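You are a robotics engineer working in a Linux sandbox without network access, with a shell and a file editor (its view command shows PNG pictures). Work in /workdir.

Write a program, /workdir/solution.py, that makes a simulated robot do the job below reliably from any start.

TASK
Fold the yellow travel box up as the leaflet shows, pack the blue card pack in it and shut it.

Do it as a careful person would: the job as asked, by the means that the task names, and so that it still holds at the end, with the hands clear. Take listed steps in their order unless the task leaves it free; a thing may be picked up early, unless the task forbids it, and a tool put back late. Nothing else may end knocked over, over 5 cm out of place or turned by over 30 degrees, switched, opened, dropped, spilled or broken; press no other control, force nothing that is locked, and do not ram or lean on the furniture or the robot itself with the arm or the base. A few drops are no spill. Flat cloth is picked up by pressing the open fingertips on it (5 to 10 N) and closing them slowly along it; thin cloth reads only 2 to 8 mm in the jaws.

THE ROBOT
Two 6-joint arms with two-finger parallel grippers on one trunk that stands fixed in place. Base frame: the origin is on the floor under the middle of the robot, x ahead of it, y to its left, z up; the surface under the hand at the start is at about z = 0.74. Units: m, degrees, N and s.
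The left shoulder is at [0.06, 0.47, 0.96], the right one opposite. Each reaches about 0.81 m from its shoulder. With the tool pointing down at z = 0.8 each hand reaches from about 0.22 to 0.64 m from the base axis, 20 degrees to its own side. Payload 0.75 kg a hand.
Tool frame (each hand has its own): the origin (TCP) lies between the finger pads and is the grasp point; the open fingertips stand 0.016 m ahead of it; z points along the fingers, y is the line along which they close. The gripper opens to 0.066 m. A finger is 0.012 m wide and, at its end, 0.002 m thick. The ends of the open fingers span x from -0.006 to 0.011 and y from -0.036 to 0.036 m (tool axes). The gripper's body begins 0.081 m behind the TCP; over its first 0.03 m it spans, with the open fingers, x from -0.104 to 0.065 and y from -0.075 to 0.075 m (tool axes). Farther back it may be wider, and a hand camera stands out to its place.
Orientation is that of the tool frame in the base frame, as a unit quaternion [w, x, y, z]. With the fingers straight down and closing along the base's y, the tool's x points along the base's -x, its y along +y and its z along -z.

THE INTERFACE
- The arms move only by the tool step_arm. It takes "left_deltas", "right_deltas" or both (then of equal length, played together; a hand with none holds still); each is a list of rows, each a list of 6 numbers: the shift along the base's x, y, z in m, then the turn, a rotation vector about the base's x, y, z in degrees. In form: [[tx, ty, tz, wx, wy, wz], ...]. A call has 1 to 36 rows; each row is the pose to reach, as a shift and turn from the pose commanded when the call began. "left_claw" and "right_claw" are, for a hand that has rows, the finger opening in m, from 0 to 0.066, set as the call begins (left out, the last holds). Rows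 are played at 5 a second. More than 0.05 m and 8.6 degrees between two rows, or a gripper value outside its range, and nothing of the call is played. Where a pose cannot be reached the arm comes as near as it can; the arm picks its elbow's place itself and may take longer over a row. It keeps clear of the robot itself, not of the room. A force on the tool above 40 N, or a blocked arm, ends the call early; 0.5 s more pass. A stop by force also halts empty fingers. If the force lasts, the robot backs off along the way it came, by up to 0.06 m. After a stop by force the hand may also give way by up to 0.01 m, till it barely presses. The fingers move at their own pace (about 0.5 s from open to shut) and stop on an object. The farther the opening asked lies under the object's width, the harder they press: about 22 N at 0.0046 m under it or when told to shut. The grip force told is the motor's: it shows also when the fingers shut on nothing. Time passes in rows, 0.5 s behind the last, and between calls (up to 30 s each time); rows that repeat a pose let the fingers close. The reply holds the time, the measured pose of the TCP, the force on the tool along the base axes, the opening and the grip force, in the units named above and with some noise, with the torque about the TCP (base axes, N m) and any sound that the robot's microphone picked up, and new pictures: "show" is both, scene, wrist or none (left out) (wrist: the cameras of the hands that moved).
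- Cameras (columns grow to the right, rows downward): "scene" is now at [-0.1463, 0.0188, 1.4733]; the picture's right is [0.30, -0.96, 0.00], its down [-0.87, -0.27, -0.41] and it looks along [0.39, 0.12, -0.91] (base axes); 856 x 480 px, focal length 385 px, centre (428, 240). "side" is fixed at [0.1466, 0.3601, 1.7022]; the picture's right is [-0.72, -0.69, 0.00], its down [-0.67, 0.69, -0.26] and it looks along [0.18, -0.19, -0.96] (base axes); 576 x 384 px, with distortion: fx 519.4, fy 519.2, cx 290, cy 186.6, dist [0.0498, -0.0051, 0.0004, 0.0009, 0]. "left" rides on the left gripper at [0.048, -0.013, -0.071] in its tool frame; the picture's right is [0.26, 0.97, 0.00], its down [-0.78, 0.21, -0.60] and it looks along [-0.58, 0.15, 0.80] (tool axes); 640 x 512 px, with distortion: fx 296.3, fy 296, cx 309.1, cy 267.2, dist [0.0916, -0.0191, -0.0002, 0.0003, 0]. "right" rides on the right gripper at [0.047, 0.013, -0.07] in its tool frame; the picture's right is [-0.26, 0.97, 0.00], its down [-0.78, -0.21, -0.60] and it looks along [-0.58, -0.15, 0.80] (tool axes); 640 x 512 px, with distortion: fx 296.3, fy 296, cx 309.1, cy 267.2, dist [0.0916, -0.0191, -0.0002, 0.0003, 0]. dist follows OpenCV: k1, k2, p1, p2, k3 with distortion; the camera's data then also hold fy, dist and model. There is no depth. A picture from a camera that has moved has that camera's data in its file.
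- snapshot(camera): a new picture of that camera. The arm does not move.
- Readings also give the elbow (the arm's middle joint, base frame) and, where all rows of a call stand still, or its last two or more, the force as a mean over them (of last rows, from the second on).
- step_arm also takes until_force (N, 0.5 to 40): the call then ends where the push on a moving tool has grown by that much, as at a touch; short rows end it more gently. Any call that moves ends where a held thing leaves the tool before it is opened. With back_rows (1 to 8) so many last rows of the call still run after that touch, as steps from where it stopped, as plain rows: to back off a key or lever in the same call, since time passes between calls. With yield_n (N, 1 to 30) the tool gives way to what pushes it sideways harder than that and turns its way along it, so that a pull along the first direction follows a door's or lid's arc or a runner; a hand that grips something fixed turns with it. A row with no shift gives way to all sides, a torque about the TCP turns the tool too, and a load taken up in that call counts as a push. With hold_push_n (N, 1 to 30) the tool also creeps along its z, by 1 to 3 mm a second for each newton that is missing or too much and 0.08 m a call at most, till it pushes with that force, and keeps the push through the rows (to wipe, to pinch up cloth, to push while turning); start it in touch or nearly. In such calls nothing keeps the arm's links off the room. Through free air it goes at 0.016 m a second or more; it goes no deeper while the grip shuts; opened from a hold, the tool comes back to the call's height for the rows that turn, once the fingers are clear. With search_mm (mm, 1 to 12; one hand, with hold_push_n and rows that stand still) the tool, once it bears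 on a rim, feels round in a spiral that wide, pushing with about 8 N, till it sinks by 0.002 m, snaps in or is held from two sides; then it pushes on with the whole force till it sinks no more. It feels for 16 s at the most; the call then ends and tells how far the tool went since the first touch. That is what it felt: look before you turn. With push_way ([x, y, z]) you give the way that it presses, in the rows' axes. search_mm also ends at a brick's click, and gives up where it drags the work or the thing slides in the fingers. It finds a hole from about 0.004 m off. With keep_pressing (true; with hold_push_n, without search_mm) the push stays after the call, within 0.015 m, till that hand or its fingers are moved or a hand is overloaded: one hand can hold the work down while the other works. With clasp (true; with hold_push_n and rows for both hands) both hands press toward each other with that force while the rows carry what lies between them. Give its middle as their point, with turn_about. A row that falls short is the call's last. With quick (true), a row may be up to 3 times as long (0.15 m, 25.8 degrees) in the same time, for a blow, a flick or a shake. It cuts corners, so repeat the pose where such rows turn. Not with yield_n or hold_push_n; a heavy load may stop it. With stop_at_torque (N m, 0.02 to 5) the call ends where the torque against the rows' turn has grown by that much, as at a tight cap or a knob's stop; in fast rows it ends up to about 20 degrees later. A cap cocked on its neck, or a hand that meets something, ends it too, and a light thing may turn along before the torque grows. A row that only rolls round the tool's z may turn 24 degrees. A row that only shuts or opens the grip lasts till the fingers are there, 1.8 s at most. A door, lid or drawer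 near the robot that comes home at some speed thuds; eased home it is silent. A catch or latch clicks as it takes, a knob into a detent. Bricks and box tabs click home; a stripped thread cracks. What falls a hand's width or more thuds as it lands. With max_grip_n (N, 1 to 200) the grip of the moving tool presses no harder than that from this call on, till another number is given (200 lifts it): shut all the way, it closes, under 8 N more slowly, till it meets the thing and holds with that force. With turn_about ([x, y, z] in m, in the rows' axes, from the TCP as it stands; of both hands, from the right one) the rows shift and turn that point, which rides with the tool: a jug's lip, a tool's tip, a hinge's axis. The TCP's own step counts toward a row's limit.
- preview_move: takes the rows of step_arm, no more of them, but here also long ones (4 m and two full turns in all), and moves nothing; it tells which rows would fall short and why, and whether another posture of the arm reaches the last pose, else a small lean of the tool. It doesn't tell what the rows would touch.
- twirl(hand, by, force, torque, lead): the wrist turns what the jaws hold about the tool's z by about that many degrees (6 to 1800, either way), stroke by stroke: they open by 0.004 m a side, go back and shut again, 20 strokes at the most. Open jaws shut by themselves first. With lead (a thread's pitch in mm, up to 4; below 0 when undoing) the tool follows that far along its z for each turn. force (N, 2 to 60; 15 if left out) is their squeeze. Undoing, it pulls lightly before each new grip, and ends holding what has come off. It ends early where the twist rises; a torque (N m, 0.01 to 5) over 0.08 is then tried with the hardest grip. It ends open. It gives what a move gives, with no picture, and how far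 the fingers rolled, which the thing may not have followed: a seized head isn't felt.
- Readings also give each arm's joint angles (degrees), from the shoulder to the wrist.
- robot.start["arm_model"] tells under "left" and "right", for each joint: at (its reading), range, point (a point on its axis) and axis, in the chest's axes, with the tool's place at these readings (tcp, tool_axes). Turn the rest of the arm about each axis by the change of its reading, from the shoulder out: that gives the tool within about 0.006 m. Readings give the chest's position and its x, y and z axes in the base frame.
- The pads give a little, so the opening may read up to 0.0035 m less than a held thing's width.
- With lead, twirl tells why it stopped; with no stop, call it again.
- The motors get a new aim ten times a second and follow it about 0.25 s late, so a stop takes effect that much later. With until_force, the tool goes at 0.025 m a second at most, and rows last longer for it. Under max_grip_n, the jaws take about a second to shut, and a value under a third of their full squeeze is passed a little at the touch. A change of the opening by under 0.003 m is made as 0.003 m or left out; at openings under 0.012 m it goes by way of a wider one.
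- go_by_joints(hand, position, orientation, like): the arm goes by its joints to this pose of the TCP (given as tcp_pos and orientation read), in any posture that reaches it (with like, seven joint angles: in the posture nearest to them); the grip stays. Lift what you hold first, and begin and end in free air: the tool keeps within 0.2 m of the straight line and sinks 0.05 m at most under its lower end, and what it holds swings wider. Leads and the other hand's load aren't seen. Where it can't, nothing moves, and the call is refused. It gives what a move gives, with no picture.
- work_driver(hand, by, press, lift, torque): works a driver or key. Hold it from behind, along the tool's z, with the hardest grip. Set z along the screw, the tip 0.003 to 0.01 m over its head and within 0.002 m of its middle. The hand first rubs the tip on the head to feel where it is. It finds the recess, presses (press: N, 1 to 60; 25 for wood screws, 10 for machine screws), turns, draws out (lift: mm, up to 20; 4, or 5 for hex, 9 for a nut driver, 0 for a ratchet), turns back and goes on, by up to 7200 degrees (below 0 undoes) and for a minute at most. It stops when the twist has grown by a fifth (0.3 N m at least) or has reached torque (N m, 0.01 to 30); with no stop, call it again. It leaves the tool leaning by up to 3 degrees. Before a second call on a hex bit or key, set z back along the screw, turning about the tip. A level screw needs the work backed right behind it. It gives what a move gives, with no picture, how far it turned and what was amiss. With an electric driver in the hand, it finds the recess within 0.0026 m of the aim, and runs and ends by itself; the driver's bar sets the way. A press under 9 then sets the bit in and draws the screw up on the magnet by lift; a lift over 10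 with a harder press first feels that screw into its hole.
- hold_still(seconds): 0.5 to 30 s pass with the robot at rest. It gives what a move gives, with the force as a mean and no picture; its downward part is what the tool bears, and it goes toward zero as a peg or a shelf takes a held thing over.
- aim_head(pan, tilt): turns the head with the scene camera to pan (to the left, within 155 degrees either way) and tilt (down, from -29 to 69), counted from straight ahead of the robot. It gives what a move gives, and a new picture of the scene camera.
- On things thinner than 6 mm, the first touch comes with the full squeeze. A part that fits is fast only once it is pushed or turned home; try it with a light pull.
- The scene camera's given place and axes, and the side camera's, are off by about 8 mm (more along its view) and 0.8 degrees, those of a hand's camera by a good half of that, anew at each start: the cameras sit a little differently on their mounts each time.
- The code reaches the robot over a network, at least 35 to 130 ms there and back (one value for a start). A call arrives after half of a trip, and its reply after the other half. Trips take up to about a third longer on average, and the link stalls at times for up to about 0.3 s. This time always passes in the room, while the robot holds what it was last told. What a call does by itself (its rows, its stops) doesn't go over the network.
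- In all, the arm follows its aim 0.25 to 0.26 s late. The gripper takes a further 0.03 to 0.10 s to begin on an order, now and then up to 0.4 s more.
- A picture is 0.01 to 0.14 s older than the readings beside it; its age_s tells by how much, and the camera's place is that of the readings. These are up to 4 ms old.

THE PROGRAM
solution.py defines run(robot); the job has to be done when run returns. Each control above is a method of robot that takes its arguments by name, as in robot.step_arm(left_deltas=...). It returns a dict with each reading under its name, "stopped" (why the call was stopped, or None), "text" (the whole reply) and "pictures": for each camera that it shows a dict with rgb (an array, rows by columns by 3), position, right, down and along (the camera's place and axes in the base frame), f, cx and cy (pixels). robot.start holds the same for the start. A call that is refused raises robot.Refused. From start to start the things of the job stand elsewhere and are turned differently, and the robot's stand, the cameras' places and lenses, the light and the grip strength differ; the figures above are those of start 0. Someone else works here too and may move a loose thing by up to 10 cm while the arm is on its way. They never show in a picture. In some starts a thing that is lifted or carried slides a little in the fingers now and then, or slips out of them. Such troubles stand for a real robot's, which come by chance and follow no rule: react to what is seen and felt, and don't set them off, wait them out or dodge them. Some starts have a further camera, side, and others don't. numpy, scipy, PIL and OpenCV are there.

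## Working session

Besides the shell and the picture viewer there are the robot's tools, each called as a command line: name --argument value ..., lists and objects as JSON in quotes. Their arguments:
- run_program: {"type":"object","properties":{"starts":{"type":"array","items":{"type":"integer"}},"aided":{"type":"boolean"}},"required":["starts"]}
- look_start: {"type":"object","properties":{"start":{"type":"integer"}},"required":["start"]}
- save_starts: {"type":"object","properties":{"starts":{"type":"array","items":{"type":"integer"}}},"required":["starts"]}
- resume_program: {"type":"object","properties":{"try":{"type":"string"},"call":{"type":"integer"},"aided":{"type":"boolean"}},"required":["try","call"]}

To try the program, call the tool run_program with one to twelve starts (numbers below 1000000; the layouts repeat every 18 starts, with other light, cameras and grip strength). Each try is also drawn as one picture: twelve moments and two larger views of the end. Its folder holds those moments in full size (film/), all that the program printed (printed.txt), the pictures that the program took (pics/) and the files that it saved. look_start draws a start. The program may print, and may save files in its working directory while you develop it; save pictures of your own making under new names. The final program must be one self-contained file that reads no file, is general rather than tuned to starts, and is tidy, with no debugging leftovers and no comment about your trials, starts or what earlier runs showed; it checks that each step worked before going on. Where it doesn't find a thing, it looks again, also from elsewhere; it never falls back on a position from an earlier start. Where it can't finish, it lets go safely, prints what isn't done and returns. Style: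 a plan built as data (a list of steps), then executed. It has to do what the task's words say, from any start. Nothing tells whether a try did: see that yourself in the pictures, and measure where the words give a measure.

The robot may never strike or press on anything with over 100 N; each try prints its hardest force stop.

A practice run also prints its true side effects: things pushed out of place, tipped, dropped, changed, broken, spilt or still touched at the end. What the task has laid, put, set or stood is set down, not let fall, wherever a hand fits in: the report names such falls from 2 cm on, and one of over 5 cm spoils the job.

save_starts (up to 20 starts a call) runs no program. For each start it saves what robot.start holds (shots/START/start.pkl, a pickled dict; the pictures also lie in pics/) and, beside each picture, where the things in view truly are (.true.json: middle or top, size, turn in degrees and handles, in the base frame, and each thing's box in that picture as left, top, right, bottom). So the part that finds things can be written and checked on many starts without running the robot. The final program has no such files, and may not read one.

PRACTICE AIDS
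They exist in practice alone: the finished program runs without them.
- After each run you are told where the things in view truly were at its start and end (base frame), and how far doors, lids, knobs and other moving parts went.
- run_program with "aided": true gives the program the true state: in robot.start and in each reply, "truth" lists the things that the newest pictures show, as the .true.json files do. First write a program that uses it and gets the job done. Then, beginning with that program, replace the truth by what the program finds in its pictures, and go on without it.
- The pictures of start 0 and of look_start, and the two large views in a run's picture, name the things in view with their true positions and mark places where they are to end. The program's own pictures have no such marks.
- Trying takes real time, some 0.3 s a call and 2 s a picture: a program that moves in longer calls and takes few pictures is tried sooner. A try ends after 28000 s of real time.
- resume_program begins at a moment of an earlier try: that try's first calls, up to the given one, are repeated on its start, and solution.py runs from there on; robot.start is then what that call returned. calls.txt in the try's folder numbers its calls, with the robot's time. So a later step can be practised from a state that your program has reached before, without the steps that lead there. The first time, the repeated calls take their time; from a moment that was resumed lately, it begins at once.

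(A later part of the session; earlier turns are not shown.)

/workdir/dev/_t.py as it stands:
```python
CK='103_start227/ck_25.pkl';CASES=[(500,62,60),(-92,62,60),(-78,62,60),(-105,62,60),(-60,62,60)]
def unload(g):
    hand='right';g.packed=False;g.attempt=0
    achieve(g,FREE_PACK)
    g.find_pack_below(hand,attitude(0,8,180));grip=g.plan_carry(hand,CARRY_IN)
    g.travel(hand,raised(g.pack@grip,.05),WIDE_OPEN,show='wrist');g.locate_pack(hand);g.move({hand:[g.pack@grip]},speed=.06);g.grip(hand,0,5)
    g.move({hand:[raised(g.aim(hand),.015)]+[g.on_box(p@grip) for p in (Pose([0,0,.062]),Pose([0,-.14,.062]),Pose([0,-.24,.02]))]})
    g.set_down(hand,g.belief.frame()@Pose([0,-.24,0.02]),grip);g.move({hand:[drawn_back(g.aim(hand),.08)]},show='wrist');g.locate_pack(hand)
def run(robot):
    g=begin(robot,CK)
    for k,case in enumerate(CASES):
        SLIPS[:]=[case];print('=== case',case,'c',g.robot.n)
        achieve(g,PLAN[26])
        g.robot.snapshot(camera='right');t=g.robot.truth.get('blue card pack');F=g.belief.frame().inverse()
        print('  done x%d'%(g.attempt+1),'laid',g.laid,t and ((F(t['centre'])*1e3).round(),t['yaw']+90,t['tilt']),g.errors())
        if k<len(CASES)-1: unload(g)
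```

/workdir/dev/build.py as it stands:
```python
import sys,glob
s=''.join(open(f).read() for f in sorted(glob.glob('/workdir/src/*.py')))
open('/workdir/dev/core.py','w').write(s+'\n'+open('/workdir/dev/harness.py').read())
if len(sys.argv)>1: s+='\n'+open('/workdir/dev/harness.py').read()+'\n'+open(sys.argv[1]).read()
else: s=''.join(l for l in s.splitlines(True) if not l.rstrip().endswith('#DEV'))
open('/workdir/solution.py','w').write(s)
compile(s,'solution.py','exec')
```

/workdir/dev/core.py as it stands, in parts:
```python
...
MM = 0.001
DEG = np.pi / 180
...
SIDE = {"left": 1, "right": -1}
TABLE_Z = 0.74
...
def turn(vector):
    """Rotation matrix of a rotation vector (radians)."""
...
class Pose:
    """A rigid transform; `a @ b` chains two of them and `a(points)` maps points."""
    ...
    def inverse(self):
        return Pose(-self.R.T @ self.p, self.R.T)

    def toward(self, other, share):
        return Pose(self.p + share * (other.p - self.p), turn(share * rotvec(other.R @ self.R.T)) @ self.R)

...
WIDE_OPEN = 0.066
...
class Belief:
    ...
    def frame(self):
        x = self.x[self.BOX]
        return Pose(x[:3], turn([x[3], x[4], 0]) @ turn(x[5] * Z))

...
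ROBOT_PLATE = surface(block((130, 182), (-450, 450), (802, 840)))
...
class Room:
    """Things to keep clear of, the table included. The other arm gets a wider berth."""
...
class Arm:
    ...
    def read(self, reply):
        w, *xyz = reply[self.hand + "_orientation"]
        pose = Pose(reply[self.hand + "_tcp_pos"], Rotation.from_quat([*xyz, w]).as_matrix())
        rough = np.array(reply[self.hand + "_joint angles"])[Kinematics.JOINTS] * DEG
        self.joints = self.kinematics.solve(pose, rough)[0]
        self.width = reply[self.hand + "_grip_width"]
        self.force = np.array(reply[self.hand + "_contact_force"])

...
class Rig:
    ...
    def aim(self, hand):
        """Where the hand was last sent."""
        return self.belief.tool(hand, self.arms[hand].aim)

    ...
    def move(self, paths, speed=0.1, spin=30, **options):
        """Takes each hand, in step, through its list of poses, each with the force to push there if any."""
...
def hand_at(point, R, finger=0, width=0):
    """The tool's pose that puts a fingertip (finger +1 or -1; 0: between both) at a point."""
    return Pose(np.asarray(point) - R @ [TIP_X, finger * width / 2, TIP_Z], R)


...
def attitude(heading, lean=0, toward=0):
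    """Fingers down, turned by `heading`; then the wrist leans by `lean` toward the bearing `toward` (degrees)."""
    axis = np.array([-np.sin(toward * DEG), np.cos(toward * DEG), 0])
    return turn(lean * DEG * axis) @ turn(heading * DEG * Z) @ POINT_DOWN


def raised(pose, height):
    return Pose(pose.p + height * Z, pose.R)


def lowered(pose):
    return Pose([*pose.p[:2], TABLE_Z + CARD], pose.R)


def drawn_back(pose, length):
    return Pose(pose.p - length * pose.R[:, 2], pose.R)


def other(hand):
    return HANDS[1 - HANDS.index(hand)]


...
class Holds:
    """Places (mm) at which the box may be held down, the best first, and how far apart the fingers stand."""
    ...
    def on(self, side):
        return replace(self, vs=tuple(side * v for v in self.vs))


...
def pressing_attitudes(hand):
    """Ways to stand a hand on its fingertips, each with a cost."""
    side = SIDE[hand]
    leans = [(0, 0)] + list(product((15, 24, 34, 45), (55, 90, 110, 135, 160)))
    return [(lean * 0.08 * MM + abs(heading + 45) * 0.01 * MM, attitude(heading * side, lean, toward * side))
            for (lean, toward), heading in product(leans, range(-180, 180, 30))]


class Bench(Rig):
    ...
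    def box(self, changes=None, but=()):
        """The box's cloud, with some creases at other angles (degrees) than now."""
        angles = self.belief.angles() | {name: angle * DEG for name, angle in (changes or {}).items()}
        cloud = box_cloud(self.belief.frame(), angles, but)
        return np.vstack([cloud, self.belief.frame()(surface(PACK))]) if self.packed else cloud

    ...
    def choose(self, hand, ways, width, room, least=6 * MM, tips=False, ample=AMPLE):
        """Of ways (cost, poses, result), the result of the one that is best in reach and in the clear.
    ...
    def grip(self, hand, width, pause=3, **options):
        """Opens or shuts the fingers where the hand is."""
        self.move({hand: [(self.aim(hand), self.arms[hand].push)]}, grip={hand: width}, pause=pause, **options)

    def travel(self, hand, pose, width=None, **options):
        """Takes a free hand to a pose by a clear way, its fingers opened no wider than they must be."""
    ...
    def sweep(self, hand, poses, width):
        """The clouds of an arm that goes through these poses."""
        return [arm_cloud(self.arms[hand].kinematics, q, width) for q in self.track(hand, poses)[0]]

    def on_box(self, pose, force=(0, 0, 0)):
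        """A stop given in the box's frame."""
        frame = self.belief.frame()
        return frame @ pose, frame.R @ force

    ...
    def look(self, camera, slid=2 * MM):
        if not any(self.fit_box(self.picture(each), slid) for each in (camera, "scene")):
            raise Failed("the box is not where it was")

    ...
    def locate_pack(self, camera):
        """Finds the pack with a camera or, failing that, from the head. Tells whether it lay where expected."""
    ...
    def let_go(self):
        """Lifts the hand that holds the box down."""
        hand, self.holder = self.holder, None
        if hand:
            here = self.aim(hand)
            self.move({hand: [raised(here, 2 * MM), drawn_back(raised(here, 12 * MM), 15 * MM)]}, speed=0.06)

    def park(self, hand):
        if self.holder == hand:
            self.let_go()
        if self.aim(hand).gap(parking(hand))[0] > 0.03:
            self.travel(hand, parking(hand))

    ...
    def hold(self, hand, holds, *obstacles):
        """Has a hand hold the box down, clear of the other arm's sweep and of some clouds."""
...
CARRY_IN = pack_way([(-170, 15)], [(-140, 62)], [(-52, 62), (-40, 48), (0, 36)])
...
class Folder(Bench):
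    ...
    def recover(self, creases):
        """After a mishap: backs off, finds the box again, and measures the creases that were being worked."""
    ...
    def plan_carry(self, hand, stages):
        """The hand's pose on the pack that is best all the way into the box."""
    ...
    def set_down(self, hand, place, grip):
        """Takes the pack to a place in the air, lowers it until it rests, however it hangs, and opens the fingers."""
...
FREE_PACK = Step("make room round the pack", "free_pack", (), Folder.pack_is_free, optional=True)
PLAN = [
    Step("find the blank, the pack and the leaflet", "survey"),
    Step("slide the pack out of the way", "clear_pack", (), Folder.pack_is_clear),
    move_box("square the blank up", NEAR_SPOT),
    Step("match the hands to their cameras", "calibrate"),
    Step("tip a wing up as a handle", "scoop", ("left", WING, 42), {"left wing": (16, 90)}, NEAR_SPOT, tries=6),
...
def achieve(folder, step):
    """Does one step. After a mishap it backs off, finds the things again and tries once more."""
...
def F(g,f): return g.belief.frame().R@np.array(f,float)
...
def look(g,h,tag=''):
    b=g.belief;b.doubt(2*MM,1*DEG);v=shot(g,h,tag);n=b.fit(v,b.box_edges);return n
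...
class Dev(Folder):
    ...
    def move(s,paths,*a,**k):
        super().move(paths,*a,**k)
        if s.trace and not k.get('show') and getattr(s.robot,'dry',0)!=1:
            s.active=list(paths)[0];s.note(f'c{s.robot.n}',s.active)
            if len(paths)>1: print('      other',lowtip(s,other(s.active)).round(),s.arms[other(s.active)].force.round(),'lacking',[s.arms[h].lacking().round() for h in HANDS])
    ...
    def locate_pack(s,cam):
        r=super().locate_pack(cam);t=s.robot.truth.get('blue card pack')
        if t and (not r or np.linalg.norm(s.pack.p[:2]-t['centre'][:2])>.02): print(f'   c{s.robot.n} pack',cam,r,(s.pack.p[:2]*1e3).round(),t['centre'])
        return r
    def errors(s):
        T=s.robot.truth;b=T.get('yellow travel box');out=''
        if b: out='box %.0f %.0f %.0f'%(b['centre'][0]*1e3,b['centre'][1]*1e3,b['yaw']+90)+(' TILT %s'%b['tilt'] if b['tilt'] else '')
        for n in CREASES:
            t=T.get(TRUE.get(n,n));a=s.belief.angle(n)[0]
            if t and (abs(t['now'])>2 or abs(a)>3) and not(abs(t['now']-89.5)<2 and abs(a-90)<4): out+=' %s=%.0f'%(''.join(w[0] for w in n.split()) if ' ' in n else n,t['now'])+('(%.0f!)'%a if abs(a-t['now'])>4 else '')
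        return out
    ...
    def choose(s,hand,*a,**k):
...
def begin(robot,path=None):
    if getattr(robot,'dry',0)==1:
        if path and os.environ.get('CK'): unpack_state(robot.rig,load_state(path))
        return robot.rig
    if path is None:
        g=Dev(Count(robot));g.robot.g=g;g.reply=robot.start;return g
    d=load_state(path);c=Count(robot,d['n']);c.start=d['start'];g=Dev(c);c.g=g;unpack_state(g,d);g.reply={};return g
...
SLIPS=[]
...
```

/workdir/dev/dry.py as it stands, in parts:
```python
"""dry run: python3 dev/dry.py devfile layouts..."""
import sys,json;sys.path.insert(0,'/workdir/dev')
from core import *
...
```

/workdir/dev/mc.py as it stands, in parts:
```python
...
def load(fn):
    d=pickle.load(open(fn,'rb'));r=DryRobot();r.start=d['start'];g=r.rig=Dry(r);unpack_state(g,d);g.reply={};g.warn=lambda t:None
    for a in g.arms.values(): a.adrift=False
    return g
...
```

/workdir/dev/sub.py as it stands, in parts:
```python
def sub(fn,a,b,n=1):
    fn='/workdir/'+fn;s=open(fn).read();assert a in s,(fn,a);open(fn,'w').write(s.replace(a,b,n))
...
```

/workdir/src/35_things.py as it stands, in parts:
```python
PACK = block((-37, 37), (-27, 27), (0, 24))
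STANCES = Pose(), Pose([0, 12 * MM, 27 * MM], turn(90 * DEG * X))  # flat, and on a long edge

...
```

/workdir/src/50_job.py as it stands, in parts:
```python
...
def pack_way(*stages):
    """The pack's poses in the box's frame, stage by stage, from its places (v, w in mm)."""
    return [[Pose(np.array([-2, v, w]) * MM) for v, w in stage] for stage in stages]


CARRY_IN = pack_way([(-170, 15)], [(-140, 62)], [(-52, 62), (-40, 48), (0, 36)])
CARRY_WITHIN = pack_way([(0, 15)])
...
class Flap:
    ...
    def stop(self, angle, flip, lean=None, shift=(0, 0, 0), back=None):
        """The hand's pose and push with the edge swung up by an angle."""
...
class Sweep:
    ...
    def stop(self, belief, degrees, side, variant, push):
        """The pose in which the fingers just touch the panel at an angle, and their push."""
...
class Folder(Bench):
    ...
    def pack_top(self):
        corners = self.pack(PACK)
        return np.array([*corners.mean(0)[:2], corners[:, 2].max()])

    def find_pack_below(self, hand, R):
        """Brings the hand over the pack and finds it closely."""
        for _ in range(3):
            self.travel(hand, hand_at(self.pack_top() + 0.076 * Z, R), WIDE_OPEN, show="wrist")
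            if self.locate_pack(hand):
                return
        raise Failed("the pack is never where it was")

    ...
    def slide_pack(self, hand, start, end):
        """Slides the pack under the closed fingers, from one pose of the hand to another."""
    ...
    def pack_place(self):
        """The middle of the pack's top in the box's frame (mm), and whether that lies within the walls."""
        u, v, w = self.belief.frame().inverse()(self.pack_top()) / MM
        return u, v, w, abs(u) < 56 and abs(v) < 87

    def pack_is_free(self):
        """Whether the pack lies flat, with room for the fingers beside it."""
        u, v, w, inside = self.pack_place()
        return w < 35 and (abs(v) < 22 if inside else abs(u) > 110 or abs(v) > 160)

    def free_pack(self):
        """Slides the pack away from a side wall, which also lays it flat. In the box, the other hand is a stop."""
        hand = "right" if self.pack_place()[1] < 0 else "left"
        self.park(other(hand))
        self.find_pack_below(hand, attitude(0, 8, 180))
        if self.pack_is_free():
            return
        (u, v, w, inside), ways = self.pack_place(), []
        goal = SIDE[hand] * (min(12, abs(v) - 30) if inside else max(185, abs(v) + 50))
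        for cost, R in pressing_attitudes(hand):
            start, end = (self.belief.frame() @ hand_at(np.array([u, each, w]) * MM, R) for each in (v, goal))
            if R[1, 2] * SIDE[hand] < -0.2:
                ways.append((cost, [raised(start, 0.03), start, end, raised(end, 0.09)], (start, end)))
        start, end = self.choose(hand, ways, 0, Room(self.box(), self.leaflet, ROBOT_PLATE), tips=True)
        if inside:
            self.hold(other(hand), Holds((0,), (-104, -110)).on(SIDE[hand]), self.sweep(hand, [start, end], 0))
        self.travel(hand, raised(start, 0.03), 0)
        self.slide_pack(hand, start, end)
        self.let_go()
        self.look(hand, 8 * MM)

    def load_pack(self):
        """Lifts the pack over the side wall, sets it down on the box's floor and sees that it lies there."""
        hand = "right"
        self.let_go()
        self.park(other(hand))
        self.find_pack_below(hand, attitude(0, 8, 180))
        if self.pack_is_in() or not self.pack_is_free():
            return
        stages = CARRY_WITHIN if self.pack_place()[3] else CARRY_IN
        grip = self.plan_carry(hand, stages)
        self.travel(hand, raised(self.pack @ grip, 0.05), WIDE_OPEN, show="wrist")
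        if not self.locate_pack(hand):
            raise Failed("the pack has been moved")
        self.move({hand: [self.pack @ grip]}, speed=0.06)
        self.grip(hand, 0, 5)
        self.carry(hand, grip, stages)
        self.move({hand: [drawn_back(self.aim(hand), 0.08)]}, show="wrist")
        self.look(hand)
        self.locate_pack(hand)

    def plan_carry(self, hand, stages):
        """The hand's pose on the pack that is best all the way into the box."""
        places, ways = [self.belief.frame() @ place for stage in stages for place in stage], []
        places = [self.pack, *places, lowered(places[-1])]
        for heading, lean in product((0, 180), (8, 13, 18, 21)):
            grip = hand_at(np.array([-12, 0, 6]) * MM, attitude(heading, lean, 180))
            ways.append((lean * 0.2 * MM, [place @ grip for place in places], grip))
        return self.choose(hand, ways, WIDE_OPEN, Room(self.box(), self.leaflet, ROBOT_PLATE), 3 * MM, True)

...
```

```bash
cd /workdir; cat > /tmp/ed.py <<'EOF'
import sys,re
sys.path.insert(0,'/workdir/dev')
from sub import *
s=open('src/50_job.py').read()
a=s.index('    def pack_is_free(');b=s.index('    def load_pack(')
s=s[:a]+'''    def pack_is_free(self):
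        """Whether the pack lies flat, with room for the fingers beside it."""
        _, v, w, inside = self.pack_place()
        return w < 35 and (abs(v) < 22 if inside else abs(v) > 188)

    def free_pack(self):
        """Slides the pack away from a side wall, or tips it over if it stands. In the box, the other hand is a stop."""
        hand = "right" if self.pack_place()[1] < 0 else "left"
        self.park(other(hand))
        self.find_pack_below(hand, attitude(0, 8, 180))
        if self.pack_is_free():
            return
        (u, v, w, inside), frame, ways = self.pack_place(), self.belief.frame(), []
        shift = frame.R @ [-u, SIDE[hand] * (min(12, abs(v) - 30) if inside else 220) - v, 0] * MM
        if w > 35:
            shift = np.copysign(35 * MM, self.pack.R[:, 2] @ shift) * self.pack.R[:, 2]
        for cost, R in pressing_attitudes(hand):
            start, end = (hand_at(self.pack_top() + share * shift, R) for share in (0, 1))
            if R[1, 2] * SIDE[hand] < -0.2:
                ways.append((cost, [raised(start, 0.03), start, end, raised(end, 0.09)], (start, end)))
        start, end = self.choose(hand, ways, 0, Room(self.box(), self.leaflet, ROBOT_PLATE), tips=True)
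        if inside:
            self.hold(other(hand), Holds((0,), (-104, -110)).on(SIDE[hand]), self.sweep(hand, [start, end], 0))
        self.travel(hand, raised(start, 0.03), 0)
        self.slide_pack(hand, start, end)
        self.let_go()
        self.look(hand, 8 * MM)

'''+s[b:]
open('src/50_job.py','w').write(s)
sub('src/50_job.py','pack_way([(-170, 15)],','pack_way([(-200, 15)],')
sub('src/50_job.py','''        places = [self.pack, *places, lowered(places[-1])]
''','''        places = [self.pack.toward(places[0], share) for share in (0, 0.33, 0.67)] + places + [lowered(places[-1])]
''')
sub('src/50_job.py','np.array([-12, 0, 6])','np.array([2, 0, 6])')
sub('src/35_things.py','''STANCES = Pose(), Pose([0, 12 * MM, 27 * MM], turn(90 * DEG * X))  # flat, and on a long edge''','''# How it may rest: flat, on a long side or on end.
STANCES = Pose(), Pose([0, 12 * MM, 27 * MM], turn(90 * DEG * X)), Pose([-12 * MM, 0, 37 * MM], turn(90 * DEG * Y))''')
EOF
python3 /tmp/ed.py; dev/go.sh - 27
```

```text
(no output)
```

run_program --starts '[308]' --aided true

```text
start 308: the program ran to its end; ended at 912 s after 300 calls; force stops 0; side effects: none; picture: runs/119_start308/film.png
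truly, at the start (base frame, m): yellow travel box middle [0.379, 0.239, 0.741], turned -58.0 degrees; blue card pack middle [0.422, -0.052, 0.752], turned -74.0 degrees; yellow travel box inside top [0.382, 0.241, 0.742], turned -58.0 degrees; yellow travel box left back ear middle [0.385, 0.376, 0.741], turned to 0.0 degrees (shut 90.0, open 0.0); yellow travel box left inner wall middle [0.291, 0.38, 0.741], turned to 0.0 degrees (shut 90.0, open 0.0); yellow travel box left wall top middle [0.304, 0.358, 0.741], turned to 0.0 degrees (shut 90.0, open 0.0); yellow travel box left outer wall middle [0.318, 0.336, 0.741], turned to -0.0 degrees (shut 90.0, open 0.0); yellow travel box left lid wing middle [0.462, 0.409, 0.741], turned to 0.0 degrees (shut 90.0, open 0.0); yellow travel box left front ear middle [0.253, 0.293, 0.741], turned to -0.0 degrees (shut 90.0, open 0.0); yellow travel box back wall middle [0.446, 0.281, 0.741], turned to -0.0 degrees (shut 90.0, open 0.0); yellow travel box lid middle [0.513, 0.323, 0.741], turned to -0.0 degrees (shut 90.0, open 0.0); yellow travel box front wall middle [0.312, 0.197, 0.741], turned to 0.0 degrees (shut 90.0, open 0.0); yellow travel box tuck flap middle [0.577, 0.362, 0.741], turned to -0.0 degrees (shut 90.0, open 0.0); yellow travel box right front ear middle [0.372, 0.102, 0.741], turned to -0.0 degrees (shut 90.0, open 0.0); yellow travel box right back ear middle [0.504, 0.185, 0.741], turned to 0.0 degrees (shut 90.0, open 0.0); yellow travel box right lid wing middle [0.568, 0.24, 0.741], turned to 0.0 degrees (shut 90.0, open 0.0)
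truly, at the end (base frame, m): yellow travel box middle [0.361, 0.035, 0.741], turned -89.0 degrees; blue card pack middle [0.356, 0.034, 0.754], turned -90.0 degrees; yellow travel box inside top [0.365, 0.035, 0.742], turned -89.0 degrees; yellow travel box front wall middle [0.305, 0.034, 0.764], turned to 89.4 degrees (shut 90.0, open 0.0); yellow travel box lid middle [0.439, 0.036, 0.839], turned to -22.2 degrees (shut 90.0, open 0.0); yellow travel box right wall top middle [0.362, -0.054, 0.788], turned to 87.5 degrees (shut 90.0, open 0.0); yellow travel box left wall top middle [0.36, 0.124, 0.788], turned to 88.3 degrees (shut 90.0, open 0.0); yellow travel box back wall middle [0.418, 0.036, 0.765], turned to 89.4 degrees (shut 90.0, open 0.0); yellow travel box right inner wall middle [0.362, -0.051, 0.765], turned to 91.6 degrees (shut 90.0, open 0.0); yellow travel box right front ear middle [0.33, -0.054, 0.763], turned to 89.5 degrees (shut 90.0, open 0.0); yellow travel box left inner wall middle [0.36, 0.121, 0.765], turned to 92.2 degrees (shut 90.0, open 0.0); yellow travel box left front ear middle [0.328, 0.123, 0.763], turned to 89.5 degrees (shut 90.0, open 0.0); yellow travel box right outer wall middle [0.362, -0.056, 0.765], turned to 89.4 degrees (shut 90.0, open 0.0); yellow travel box left outer wall middle [0.36, 0.126, 0.765], turned to 89.5 degrees (shut 90.0, open 0.0); yellow travel box right back ear middle [0.394, -0.053, 0.763], turned to 89.5 degrees (shut 90.0, open 0.0); yellow travel box left back ear middle [0.392, 0.124, 0.763], turned to 89.5 degrees (shut 90.0, open 0.0)
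truly, parts that move: yellow travel box left back ear turns from 90 (shut) to 0 (open) degrees: 0 at the start, -23.5 to 152.2 on the way, 89.5 at the end; yellow travel box left inner wall turns from 90 (shut) to 0 (open) degrees: 0 at the start, -0.1 to 103.9 on the way, 92.2 at the end; yellow travel box left wall top turns from 90 (shut) to 0 (open) degrees: 0 at the start, -0.4 to 101 on the way, 88.3 at the end; yellow travel box left outer wall turns from 90 (shut) to 0 (open) degrees: -0 at the start, -0.1 to 90.5 on the way, 89.5 at the end; yellow travel box left lid wing turns from 90 (shut) to 0 (open) degrees: 0 at the start, 0 to 53.1 on the way, 15.3 at the end; yellow travel box left front ear turns from 90 (shut) to 0 (open) degrees: -0 at the start, -27.7 to 152.6 on the way, 89.5 at the end; yellow travel box back wall turns from 90 (shut) to 0 (open) degrees: -0 at the start, -0.1 to 96.8 on the way, 89.4 at the end; yellow travel box lid turns from 90 (shut) to 0 (open) degrees: -0 at the start, -43.4 to 19.1 on the way, -22.2 at the end
```

```bash
cd /workdir; cut -c1-170 runs/119_start308/log.txt | tail -12; python3 -c "
import pickle;print(pickle.load(open('runs/119_start308/ck_26.pkl','rb'))['n'])"
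```

```text
   c213 heard click, click
#18 c193 fold the right inner wal x1: box 403 45 -1 back=87 lid=-9 lw=15 ri=92
   c229 lid: exp -25 got -26 true -23 (calls 0 right lead 82)
#21 c216 lean the lid back x1: box 403 44 -2 lid=-23 ri=92
   c249 left outer: exp 36 got 35 true 33 (calls 0 left lead 103)
#22 c229 raise the left outer wal x1: box 403 42 -3 lo=33 lw=15 ri=92
   c270 heard click, click
#23 c249 fold the left inner wall x1: box 404 38 -3 lid=-22 li=92 rt=88 ri=92
#25 c273 draw the box nearer x1: box 361 34 1 lid=-22(-26!) li=92 lw=15 rt=88 ri=92
   set down 42/-0.2 30/-3.6 18/-7.1 13/-2.8 9/+2.4 10/+0.3 12/+2.6
#26 c281 put the pack in the box x1: box 361 35 1 lid=-22(-27!) li=92 rt=88 ri=92
END box [0.361, 0.035, 0.741] 1 t0 back=89 front=89 lbe=90 lfe=90 li=92 lo=90 lt=88 lid=-22 rbe=90 rfe=90 ri=92 ro=89 rt=88
281
```

```bash
cd /workdir; cat > dev/t_slips.py <<'EOF'
def truth(g):
    r=g.reply;g.robot.snapshot(camera='scene');t=g.robot.truth.get('blue card pack');F=g.belief.frame().inverse()
    return t and ((F(t['centre'])*1e3).round(),t['yaw']+90,t['tilt'])
def pick(g,off=2,heading=180,lean=8):
    hand='right';g.packed=False;g.laid=False;g.attempt=0
    achieve(g,FREE_PACK);g.let_go();g.park('left')
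    g.find_pack_below(hand,attitude(0,8,180));grip=g.plan_carry(hand,CARRY_IN);grip=Pose(grip.p+[(off-2)*MM,0,0],grip.R)
    g.travel(hand,raised(g.pack@grip,.05),WIDE_OPEN,show='wrist');g.locate_pack(hand);g.move({hand:[g.pack@grip]},speed=.06);return grip
def unload(g,v=-.29):
    hand='right';grip=pick(g);g.grip(hand,0,5)
    g.move({hand:[raised(g.aim(hand),.015)]+[g.on_box(p@grip) for p in (Pose([0,0,.062]),Pose([0,-.14,.062]),Pose([0.03,v,.02]))]})
    g.set_down(hand,g.belief.frame()@Pose([0.03,v,0.02]),grip);g.move({hand:[drawn_back(g.aim(hand),.08)]},show='wrist');g.recover(())
def stand(g,v,yaw,hang=True):
    """pivots the pack (which lies outside) and stands it at v"""
    hand='right';grip=pick(g,-27 if hang else 2);g.grip(hand,0,8,max_grip_n=4 if hang else 200)
    g.move({hand:[raised(g.aim(hand),.085)]},speed=.04,pause=4)
    if hang: g.grip(hand,0.0535,5)
    g.grip(hand,0,5,max_grip_n=200);print('   hanging',truth(g))
    place=g.belief.frame()@Pose([0,v*MM,.11],turn(yaw*DEG*Z));grip=Pose(grip.p*[0,0,1],grip.R)
    g.move({hand:[raised(g.aim(hand),.025),place@grip]});g.set_down(hand,place,grip);g.laid=False;g.move({hand:[drawn_back(g.aim(hand),.06)]});g.recover(())
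def run(robot):
    g=begin(robot,CK)
    for k,case in enumerate(CASES):
        print('=== case',case,'c',g.robot.n)
        if case and case[0]=='stand': stand(g,*case[1:])
        elif case: SLIPS[:]=[case]
        try: achieve(g,PLAN[26])
        except Failed as e: print('GAVE UP',e);return
        print('  done x%d'%(g.attempt+1),'laid',g.laid,truth(g),g.errors())
        if k<len(CASES)-1: unload(g)
EOF
{ echo "CK='119_start308/ck_26.pkl';CASES=[None,None,None,None,None]"; cat dev/t_slips.py; } > dev/_t.py; python3 dev/build.py dev/_t.py
```

```text
(no output)
```

resume_program --try "119_start308" --call 281 --aided true

```text
start 308: the program crashed; ended at 917 s after 20 calls; force stops 0; side effects: none; picture: runs/120_start308/film.png
truly, at the start (base frame, m): yellow travel box middle [0.379, 0.239, 0.741], turned -58.0 degrees; blue card pack middle [0.422, -0.052, 0.752], turned -74.0 degrees; yellow travel box inside top [0.382, 0.241, 0.742], turned -58.0 degrees; yellow travel box left back ear middle [0.385, 0.376, 0.741], turned to 0.0 degrees (shut 90.0, open 0.0); yellow travel box left inner wall middle [0.291, 0.38, 0.741], turned to 0.0 degrees (shut 90.0, open 0.0); yellow travel box left wall top middle [0.304, 0.358, 0.741], turned to 0.0 degrees (shut 90.0, open 0.0); yellow travel box left outer wall middle [0.318, 0.336, 0.741], turned to -0.0 degrees (shut 90.0, open 0.0); yellow travel box left lid wing middle [0.462, 0.409, 0.741], turned to 0.0 degrees (shut 90.0, open 0.0); yellow travel box left front ear middle [0.253, 0.293, 0.741], turned to -0.0 degrees (shut 90.0, open 0.0); yellow travel box back wall middle [0.446, 0.281, 0.741], turned to -0.0 degrees (shut 90.0, open 0.0); yellow travel box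 lid middle [0.513, 0.323, 0.741], turned to -0.0 degrees (shut 90.0, open 0.0); yellow travel box front wall middle [0.312, 0.197, 0.741], turned to 0.0 degrees (shut 90.0, open 0.0); yellow travel box tuck flap middle [0.577, 0.362, 0.741], turned to -0.0 degrees (shut 90.0, open 0.0); yellow travel box right front ear middle [0.372, 0.102, 0.741], turned to -0.0 degrees (shut 90.0, open 0.0); yellow travel box right back ear middle [0.504, 0.185, 0.741], turned to 0.0 degrees (shut 90.0, open 0.0); yellow travel box right lid wing middle [0.568, 0.24, 0.741], turned to 0.0 degrees (shut 90.0, open 0.0)
truly, at the end (base frame, m): yellow travel box middle [0.362, 0.035, 0.741], turned -89.0 degrees; blue card pack middle [0.354, 0.035, 0.754], turned -89.0 degrees; yellow travel box inside top [0.366, 0.035, 0.742], turned -89.0 degrees; yellow travel box lid middle [0.44, 0.036, 0.839], turned to -22.2 degrees (shut 90.0, open 0.0); yellow travel box front wall middle [0.306, 0.035, 0.764], turned to 89.4 degrees (shut 90.0, open 0.0); yellow travel box back wall middle [0.418, 0.036, 0.765], turned to 89.4 degrees (shut 90.0, open 0.0); yellow travel box right wall top middle [0.363, -0.054, 0.788], turned to 87.5 degrees (shut 90.0, open 0.0); yellow travel box left wall top middle [0.361, 0.124, 0.788], turned to 88.3 degrees (shut 90.0, open 0.0); yellow travel box right inner wall middle [0.363, -0.051, 0.765], turned to 91.6 degrees (shut 90.0, open 0.0); yellow travel box left inner wall middle [0.361, 0.122, 0.765], turned to 92.2 degrees (shut 90.0, open 0.0); yellow travel box tuck flap middle [0.469, 0.036, 0.908], turned to 0.0 degrees (shut 90.0, open 0.0); yellow travel box right outer wall middle [0.363, -0.056, 0.765], turned to 89.4 degrees (shut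 90.0, open 0.0); yellow travel box left outer wall middle [0.361, 0.126, 0.765], turned to 89.5 degrees (shut 90.0, open 0.0); yellow travel box left lid wing middle [0.436, 0.135, 0.843], turned to 15.3 degrees (shut 90.0, open 0.0); yellow travel box right front ear middle [0.331, -0.054, 0.763], turned to 89.5 degrees (shut 90.0, open 0.0); yellow travel box left front ear middle [0.329, 0.123, 0.763], turned to 89.5 degrees (shut 90.0, open 0.0)
truly, parts that move: yellow travel box left back ear turns from 90 (shut) to 0 (open) degrees: 0 at the start, -23.5 to 152.2 on the way, 89.5 at the end; yellow travel box left inner wall turns from 90 (shut) to 0 (open) degrees: 0 at the start, -0.1 to 103.9 on the way, 92.2 at the end; yellow travel box left wall top turns from 90 (shut) to 0 (open) degrees: 0 at the start, -0.4 to 101 on the way, 88.3 at the end; yellow travel box left outer wall turns from 90 (shut) to 0 (open) degrees: -0 at the start, -0.1 to 90.5 on the way, 89.5 at the end; yellow travel box left lid wing turns from 90 (shut) to 0 (open) degrees: 0 at the start, 0 to 53.1 on the way, 15.3 at the end; yellow travel box left front ear turns from 90 (shut) to 0 (open) degrees: -0 at the start, -27.7 to 152.6 on the way, 89.5 at the end; yellow travel box back wall turns from 90 (shut) to 0 (open) degrees: -0 at the start, -0.1 to 96.8 on the way, 89.4 at the end; yellow travel box lid turns from 90 (shut) to 0 (open) degrees: -0 at the start, -43.4 to 19.1 on the way, -22.2 at the end
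=== case None c 281
   set down 42/-0.7 29/-4.2 19/-5.3 14/-1.9 10/+3.4 11/+0.1 11/+0.3
  done x1 laid True (array([-8.,  3., 13.]), 1.0, 0) box 362 35 1 lid=-22(-27!) li=92 rt=88 ri=92
Traceback (most recent call last):
  File "solution.py", line 2527, in run
    if k<len(CASES)-1: unload(g)
                       ~~~~~~^^^
  File "solution.py", line 2507, in unload
    hand='right';grip=pick(g);g.grip(hand,0,5)
                      ~~~~^^^
  File "solution.py", line 2504, in pick
    g.find_pack_below(hand,attitude(0,8,180));grip=g.plan_carry(hand,CARRY_IN);grip=Pose(grip.p+[(off-2)*MM,0,0],grip.R)
                                                   ~~~~~~~~~~~~^^^^^^^^^^^^^^^
  File "solution.py", line 1927, in plan_carry
    return self.choose(hand, ways, WIDE_OPEN, Room(self.box(), self.leaflet, ROBOT_PLATE), 3 * MM, True)
           ~~~~~~~~~~~^^^^^^^^^^^^^^^^^^^^^^^^^^^^^^^^^^^^^^^^^^^^^^^^^^^^^^^^^^^^^^^^^^^^^^^^^^^^^^^^^^
  File "solution.py", line 2405, in choose
    r=super().choose(hand,*a,**k)
  File "solution.py", line 1104, in choose
    raise NoRoom(f"the {hand} hand has no room to work")
<run_path>.NoRoom: the right hand has no room to work
```

```bash
cd /workdir; sed -i 's/grip=g.plan_carry(hand,CARRY_IN);grip=Pose/grip=g.plan_carry(hand,CARRY_WITHIN if g.pack_place()[3] else CARRY_IN);grip=Pose/' dev/t_slips.py
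{ echo "CK='119_start308/ck_26.pkl';CASES=[None,None,None,None,None]"; cat dev/t_slips.py; } > dev/_t.py; python3 dev/build.py dev/_t.py
```

```text
(no output)
```

resume_program --try "119_start308" --call 281 --aided true

```text
start 308: the program ran to its end; ended at 1165 s after 146 calls; force stops 0; side effects: none; picture: runs/121_start308/film.png
truly, at the start (base frame, m): yellow travel box middle [0.379, 0.239, 0.741], turned -58.0 degrees; blue card pack middle [0.422, -0.052, 0.752], turned -74.0 degrees; yellow travel box inside top [0.382, 0.241, 0.742], turned -58.0 degrees; yellow travel box left back ear middle [0.385, 0.376, 0.741], turned to 0.0 degrees (shut 90.0, open 0.0); yellow travel box left inner wall middle [0.291, 0.38, 0.741], turned to 0.0 degrees (shut 90.0, open 0.0); yellow travel box left wall top middle [0.304, 0.358, 0.741], turned to 0.0 degrees (shut 90.0, open 0.0); yellow travel box left outer wall middle [0.318, 0.336, 0.741], turned to -0.0 degrees (shut 90.0, open 0.0); yellow travel box left lid wing middle [0.462, 0.409, 0.741], turned to 0.0 degrees (shut 90.0, open 0.0); yellow travel box left front ear middle [0.253, 0.293, 0.741], turned to -0.0 degrees (shut 90.0, open 0.0); yellow travel box back wall middle [0.446, 0.281, 0.741], turned to -0.0 degrees (shut 90.0, open 0.0); yellow travel box lid middle [0.513, 0.323, 0.741], turned to -0.0 degrees (shut 90.0, open 0.0); yellow travel box front wall middle [0.312, 0.197, 0.741], turned to 0.0 degrees (shut 90.0, open 0.0); yellow travel box tuck flap middle [0.577, 0.362, 0.741], turned to -0.0 degrees (shut 90.0, open 0.0); yellow travel box right front ear middle [0.372, 0.102, 0.741], turned to -0.0 degrees (shut 90.0, open 0.0); yellow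 travel box right back ear middle [0.504, 0.185, 0.741], turned to 0.0 degrees (shut 90.0, open 0.0); yellow travel box right lid wing middle [0.568, 0.24, 0.741], turned to 0.0 degrees (shut 90.0, open 0.0)
truly, at the end (base frame, m): yellow travel box middle [0.363, 0.026, 0.741], turned -89.0 degrees; blue card pack middle [0.356, 0.025, 0.754], turned -89.0 degrees; yellow travel box inside top [0.367, 0.026, 0.742], turned -89.0 degrees; yellow travel box front wall middle [0.307, 0.025, 0.764], turned to 89.5 degrees (shut 90.0, open 0.0); yellow travel box lid middle [0.441, 0.027, 0.839], turned to -22.1 degrees (shut 90.0, open 0.0); yellow travel box left wall top middle [0.362, 0.115, 0.788], turned to 88.1 degrees (shut 90.0, open 0.0); yellow travel box right wall top middle [0.364, -0.063, 0.788], turned to 87.5 degrees (shut 90.0, open 0.0); yellow travel box back wall middle [0.419, 0.027, 0.765], turned to 89.4 degrees (shut 90.0, open 0.0); yellow travel box left inner wall middle [0.362, 0.112, 0.765], turned to 92.1 degrees (shut 90.0, open 0.0); yellow travel box right inner wall middle [0.364, -0.06, 0.765], turned to 91.6 degrees (shut 90.0, open 0.0); yellow travel box left outer wall middle [0.362, 0.117, 0.765], turned to 89.5 degrees (shut 90.0, open 0.0); yellow travel box right outer wall middle [0.364, -0.065, 0.765], turned to 89.4 degrees (shut 90.0, open 0.0); yellow travel box left back ear middle [0.394, 0.115, 0.763], turned to 89.5 degrees (shut 90.0, open 0.0); yellow travel box left lid wing middle [0.436, 0.126, 0.843], turned to 15.3 degrees (shut 90.0, open 0.0); yellow travel box right lid wing middle [0.443, -0.073, 0.841], turned to 0.1 degrees (shut 90.0, open 0.0); yellow travel box tuck flap middle [0.47, 0.027, 0.908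], turned to 0.0 degrees (shut 90.0, open 0.0)
truly, parts that move: yellow travel box left back ear turns from 90 (shut) to 0 (open) degrees: 0 at the start, 0 to 89.5 on the way, 89.5 at the end; yellow travel box left inner wall turns from 90 (shut) to 0 (open) degrees: 0 at the start, 0 to 92.3 on the way, 92.1 at the end; yellow travel box left wall top turns from 90 (shut) to 0 (open) degrees: 0 at the start, 0 to 88.3 on the way, 88.1 at the end; yellow travel box left outer wall turns from 90 (shut) to 0 (open) degrees: -0 at the start, -0 to 89.5 on the way, 89.5 at the end; yellow travel box left lid wing turns from 90 (shut) to 0 (open) degrees: 0 at the start, 0 to 15.3 on the way, 15.3 at the end; yellow travel box left front ear turns from 90 (shut) to 0 (open) degrees: -0 at the start, -0 to 89.5 on the way, 89.5 at the end; yellow travel box back wall turns from 90 (shut) to 0 (open) degrees: -0 at the start, -0 to 89.4 on the way, 89.4 at the end; yellow travel box lid turns from 90 (shut) to 0 (open) degrees: -0 at the start, -22.2 to -0 on the way, -22.1 at the end
=== case None c 281
   set down 45/-0.8 34/-2.7 25/-2.9 17/-2.2 13/+3.1 14/+0.5 15/+2.3
  done x1 laid True (array([-6.,  1., 13.]), 0.0, 0) box 361 35 1 lid=-22(-27!) li=92 lw=15 rt=88 ri=92
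   set down 25/-1.4 18/-2.3 12/-1.6 5/-2.3 5/-0.2 4/-0.4
   recovered: pack [  38. -290.   -1.] true (array([  38., -281.,   11.]), 0.0, 0) box 360 28 1 lid=-22 li=92 lw=15 rt=88 ri=92
=== case None c 315
   set down 47/-1.0 36/-4.0 25/-5.9 18/-3.6 15/+2.4 16/+0.3 18/+2.6
  done x1 laid True (array([-6.,  1., 13.]), 0.0, 0) box 360 29 1 lid=-22 li=92 lw=15 rt=88 ri=92
   set down 26/-0.4 19/-1.1 13/-0.9 6/-0.6 6/-0.6 7/+0.3
   recovered: pack [  32. -295.   -1.] true (array([  32., -287.,   11.]), 1.0, 0) box 360 29 1 lid=-22 li=92 lw=15 rt=88 ri=92
=== case None c 347
   set down 44/+1.2 31/-2.9 19/-5.5 12/-4.4 10/+3.4 11/+0.5 11/+1.0
  done x1 laid True (array([-8., -0., 13.]), 1.0, 0) box 361 30 1 lid=-22 li=92 lw=15 rt=88 ri=92
   set down 27/+0.7 21/+0.8 13/-0.9 7/-0.1 8/+1.2 9/+1.8
   recovered: pack [  32. -293.   -1.] true (array([  32., -285.,   11.]), 1.0, 0) box 361 31 1 lid=-22 li=92 lw=15 rt=88 ri=92
=== case None c 379
   set down 42/-0.5 31/-2.7 23/-2.1 13/-2.9 9/+2.2 10/+0.6 11/+1.3
  done x1 laid True (array([-7.,  2., 13.]), 1.0, 0) box 362 31 1 lid=-22 li=92 lw=15 rt=88 ri=92
   set down 27/+0.1 20/+0.3 20/+6.2 21/+1.2 21/+1.4
   recovered: pack [  36. -288.   -1.] true (array([  36., -281.,   11.]), 0.0, 0) box 362 24 1 lid=-22 li=92 lw=15 rt=88 ri=92
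=== case None c 410
   set down 43/+0.6 31/-2.8 21/-3.4 11/-4.8 10/+2.7 10/+0.1 11/+1.5
  done x1 laid True (array([-7.,  2., 13.]), 1.0, 0) box 363 26 1 lid=-22 li=92 lw=15(11!) rt=88 ri=92
```

```bash
cd /workdir; { echo "CK='108_start217/ck_26.pkl';CASES=[('stand',-140,0),('stand',-10,0),('stand',-160,70),('stand',-200,80,False)]"; cat dev/t_slips.py; } > dev/_t.py; python3 dev/build.py dev/_t.py
```

```text
(no output)
```

resume_program --try "108_start217" --call 286 --aided true

```text
start 217: the program crashed; ended at 1135 s after 152 calls; force stops 0; side effects: travel cards is still touched; picture: runs/122_start217/film.png
truly, at the start (base frame, m): yellow travel box middle [0.344, 0.162, 0.741], turned -84.0 degrees; blue card pack middle [0.366, -0.159, 0.752], turned -93.0 degrees; yellow travel box inside top [0.348, 0.162, 0.742], turned -84.0 degrees; yellow travel box left back ear middle [0.41, 0.282, 0.741], turned to 0.0 degrees (shut 90.0, open 0.0); yellow travel box left lid wing middle [0.493, 0.277, 0.741], turned to 0.0 degrees (shut 90.0, open 0.0); yellow travel box left wall top middle [0.329, 0.301, 0.741], turned to 0.0 degrees (shut 90.0, open 0.0); yellow travel box left outer wall middle [0.332, 0.275, 0.741], turned to -0.0 degrees (shut 90.0, open 0.0); yellow travel box left inner wall middle [0.326, 0.326, 0.741], turned to 0.0 degrees (shut 90.0, open 0.0); yellow travel box back wall middle [0.423, 0.17, 0.741], turned to -0.0 degrees (shut 90.0, open 0.0); yellow travel box lid middle [0.501, 0.178, 0.741], turned to -0.0 degrees (shut 90.0, open 0.0); yellow travel box right front ear middle [0.278, 0.041, 0.741], turned to -0.0 degrees (shut 90.0, open 0.0); yellow travel box left front ear middle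 [0.254, 0.265, 0.741], turned to -0.0 degrees (shut 90.0, open 0.0); yellow travel box right inner wall middle [0.361, -0.003, 0.741], turned to 0.0 degrees (shut 90.0, open 0.0); yellow travel box right wall top middle [0.358, 0.022, 0.741], turned to 0.0 degrees (shut 90.0, open 0.0); yellow travel box right outer wall middle [0.355, 0.048, 0.741], turned to 0.0 degrees (shut 90.0, open 0.0); yellow travel box tuck flap middle [0.576, 0.185, 0.741], turned to -0.0 degrees (shut 90.0, open 0.0)
truly, at the end (base frame, m): yellow travel box middle [0.356, 0.028, 0.741], turned -92.0 degrees; blue card pack middle [0.379, -0.266, 0.839], turned -91.0 degrees; yellow travel box inside top [0.36, 0.028, 0.742], turned -92.0 degrees; yellow travel box right lid wing middle [0.429, -0.074, 0.842], turned to 0.0 degrees (shut 90.0, open 0.0); yellow travel box right wall top middle [0.353, -0.06, 0.788], turned to 87.6 degrees (shut 90.0, open 0.0); yellow travel box right outer wall middle [0.353, -0.063, 0.765], turned to 89.4 degrees (shut 90.0, open 0.0); yellow travel box right inner wall middle [0.353, -0.058, 0.765], turned to 91.5 degrees (shut 90.0, open 0.0); yellow travel box left lid wing middle [0.432, 0.124, 0.843], turned to 16.5 degrees (shut 90.0, open 0.0); yellow travel box left wall top middle [0.359, 0.117, 0.788], turned to 88.2 degrees (shut 90.0, open 0.0); yellow travel box lid middle [0.432, 0.025, 0.839], turned to -20.4 degrees (shut 90.0, open 0.0); yellow travel box front wall middle [0.3, 0.03, 0.764], turned to 89.5 degrees (shut 90.0, open 0.0); yellow travel box back wall middle [0.412, 0.026, 0.765], turned to 89.4 degrees (shut 90.0, open 0.0); yellow travel box left outer wall middle [0.36, 0.119, 0.765], turned to 89.5 degrees (shut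 90.0, open 0.0); yellow travel box tuck flap middle [0.459, 0.024, 0.909], turned to 0.1 degrees (shut 90.0, open 0.0); yellow travel box left inner wall middle [0.359, 0.115, 0.765], turned to 92.1 degrees (shut 90.0, open 0.0)
truly, parts that move: yellow travel box left back ear turns from 90 (shut) to 0 (open) degrees: 0 at the start, 0 to 89.5 on the way, 89.5 at the end; yellow travel box left lid wing turns from 90 (shut) to 0 (open) degrees: 0 at the start, 0 to 16.5 on the way, 16.5 at the end; yellow travel box left wall top turns from 90 (shut) to 0 (open) degrees: 0 at the start, 0 to 88.3 on the way, 88.2 at the end; yellow travel box left outer wall turns from 90 (shut) to 0 (open) degrees: -0 at the start, -0 to 89.5 on the way, 89.5 at the end; yellow travel box left inner wall turns from 90 (shut) to 0 (open) degrees: 0 at the start, 0 to 92.2 on the way, 92.1 at the end; yellow travel box back wall turns from 90 (shut) to 0 (open) degrees: -0 at the start, -0 to 89.4 on the way, 89.4 at the end; yellow travel box lid turns from 90 (shut) to 0 (open) degrees: -0 at the start, -22.6 to -0 on the way, -20.4 at the end; yellow travel box right front ear turns from 90 (shut) to 0 (open) degrees: -0 at the start, -0 to 89.5 on the way, 89.5 at the end
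.] true (array([  25., -157.,   11.]), -1.0, 0) box 362 37 -2 lid=-23 li=92 lw=16 ri=92
Trying to make room round the pack: the fingers have missed the pack.
   c335 pack scene False [ 310. -118.] [0.303, -0.12, 0.752]
   recovered: pack [ -51. -160.   -1.] true (array([ -58., -162.,   11.]), -1.0, 0) box 362 37 -2 lid=-23 li=92 lw=16 ri=92
   c345 pack right False [ 355. -175.] [0.349, -0.182, 0.752]
   set down 38/-1.4 25/-6.2 15/-6.6 9/-4.3 6/+1.6 6/-0.1 6/+0.2
  done x2 laid True (array([-7., -7., 13.]), -3.0, 0) box 363 39 -2 lid=-23 li=92 lw=16 ri=92
   set down 27/+0.4 18/-1.9 12/-1.4 6/-1.1 6/-0.2 5/-0.8
   recovered: pack [  33. -293.   -1.] true (array([  24., -295.,   11.]), -2.0, 0) box 362 33 -2 lid=-23 li=92 lw=16 ri=92
=== case ('stand', -10, 0) c 377
   hanging (array([  25., -294.,   99.]), -1.0, 0)
   set down 115/-1.7 105/-3.8 96/-4.0 88/-3.9 79/-3.6 71/-3.5 62/-3.8 54/-3.7 48/-1.3 44/+2.8 42/-2.0 44/+0.2
   recovered: pack [ 23. -13.  -1.] true (array([ 12., -17.,  13.]), -2.0, 0) box 357 34 -2 lid=-20 li=92 lw=16 ri=92
   set down 21/+2.6 9/-2.6 6/+1.8 5/-0.2 7/+1.4
  done x1 laid True (array([-8., -7., 13.]), -2.0, 0) box 357 32 -2 lid=-20 li=92 lw=16 ri=92
   set down 26/-0.4 18/-2.7 12/-1.6 7/-0.0 7/+0.0 8/+0.6
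   recovered: pack [  36. -296.   -1.] true (array([  27., -297.,   11.]), -2.0, 0) box 356 28 -2 lid=-20 li=92 lw=16 ri=92
=== case ('stand', -160, 70) c 430
   hanging (array([  28., -298.,   98.]), -1.0, 0)
Traceback (most recent call last):
  File "solution.py", line 2522, in run
    if case and case[0]=='stand': stand(g,*case[1:])
                                  ~~~~~^^^^^^^^^^^^^
  File "solution.py", line 2517, in stand
    g.move({hand:[raised(g.aim(hand),.025),place@grip]});g.set_down(hand,place,grip);g.laid=False;g.move({hand:[drawn_back(g.aim(hand),.06)]});g.recover(())
    ~~~~~~^^^^^^^^^^^^^^^^^^^^^^^^^^^^^^^^^^^^^^^^^^^^^^
  File "solution.py", line 2478, in slipping
    _move(s,paths,*a,**k)
    ~~~~~^^^^^^^^^^^^^^^^
  File "solution.py", line 2365, in move
    super().move(paths,*a,**k)
    ~~~~~~~~~~~~^^^^^^^^^^^^^^
  File "solution.py", line 927, in move
    raise Failed(f"the {hand} hand cannot reach {leg[k + 1].p.round(3)}")
<run_path>.Failed: the right hand cannot reach [ 0.35 -0.13  0.87]
```

```bash
cd /workdir; python3 - <<'EOF'
s=open('dev/t_slips.py').read()
a=s.index('def stand(');b=s.index('def run(')
s=s[:a]+'''def stand(g,u,v,yaw,upright=True):
    hand='right';g.packed=g.laid=False;g.attempt=0;g.let_go();g.park('left');g.find_pack_below(hand,attitude(0,8,180))
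    P=g.pack
    if upright:
        grip=hand_at(np.array([-8,0,5])*MM,attitude(180,42,180))
        g.travel(hand,drawn_back(P@grip,.05),WIDE_OPEN);g.move({hand:[P@grip]},speed=.05);g.grip(hand,0,5)
        Q=Pose([P.p[0]-.03,P.p[1],TABLE_Z+.015],P.R);up=Q@STANCES[2]
        g.move({hand:[raised(P,.04)@grip,raised(P,.04).toward(up,.5)@grip,up@grip]});g.set_down(hand,Q,STANCES[2]@grip);g.move({hand:[drawn_back(g.aim(hand),.05)]})
        P=lowered(Q);g.pack=P@STANCES[2];print('   stood',truth(g))
    grip=hand_at(np.array([0,0,52 if upright else 6])*MM,attitude(180 if abs(yaw)<45 else 0,10,180))
    g.travel(hand,drawn_back(P@grip,.05),WIDE_OPEN);g.move({hand:[P@grip]},speed=.05);g.grip(hand,0,5)
    place=g.belief.frame()@Pose([u*MM,v*MM,.06],turn(yaw*DEG*Z))
    g.move({hand:[raised(P,.06)@grip,Pose(raised(P,.06).p,place.R)@grip,place@grip]});g.set_down(hand,place,grip);g.laid=False;g.move({hand:[drawn_back(g.aim(hand),.05)]});g.recover(())
'''+s[b:]
open('dev/t_slips.py','w').write(s)
EOF
{ echo "CK='108_start217/ck_26.pkl';CASES=[('stand',0,-150,0),('stand',-15,-165,-70),('stand',-10,-200,-85,False),('stand',-12,-10,0)]"; cat dev/t_slips.py; } > dev/_t.py; python3 dev/build.py dev/_t.py
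```

```text
(no output)
```

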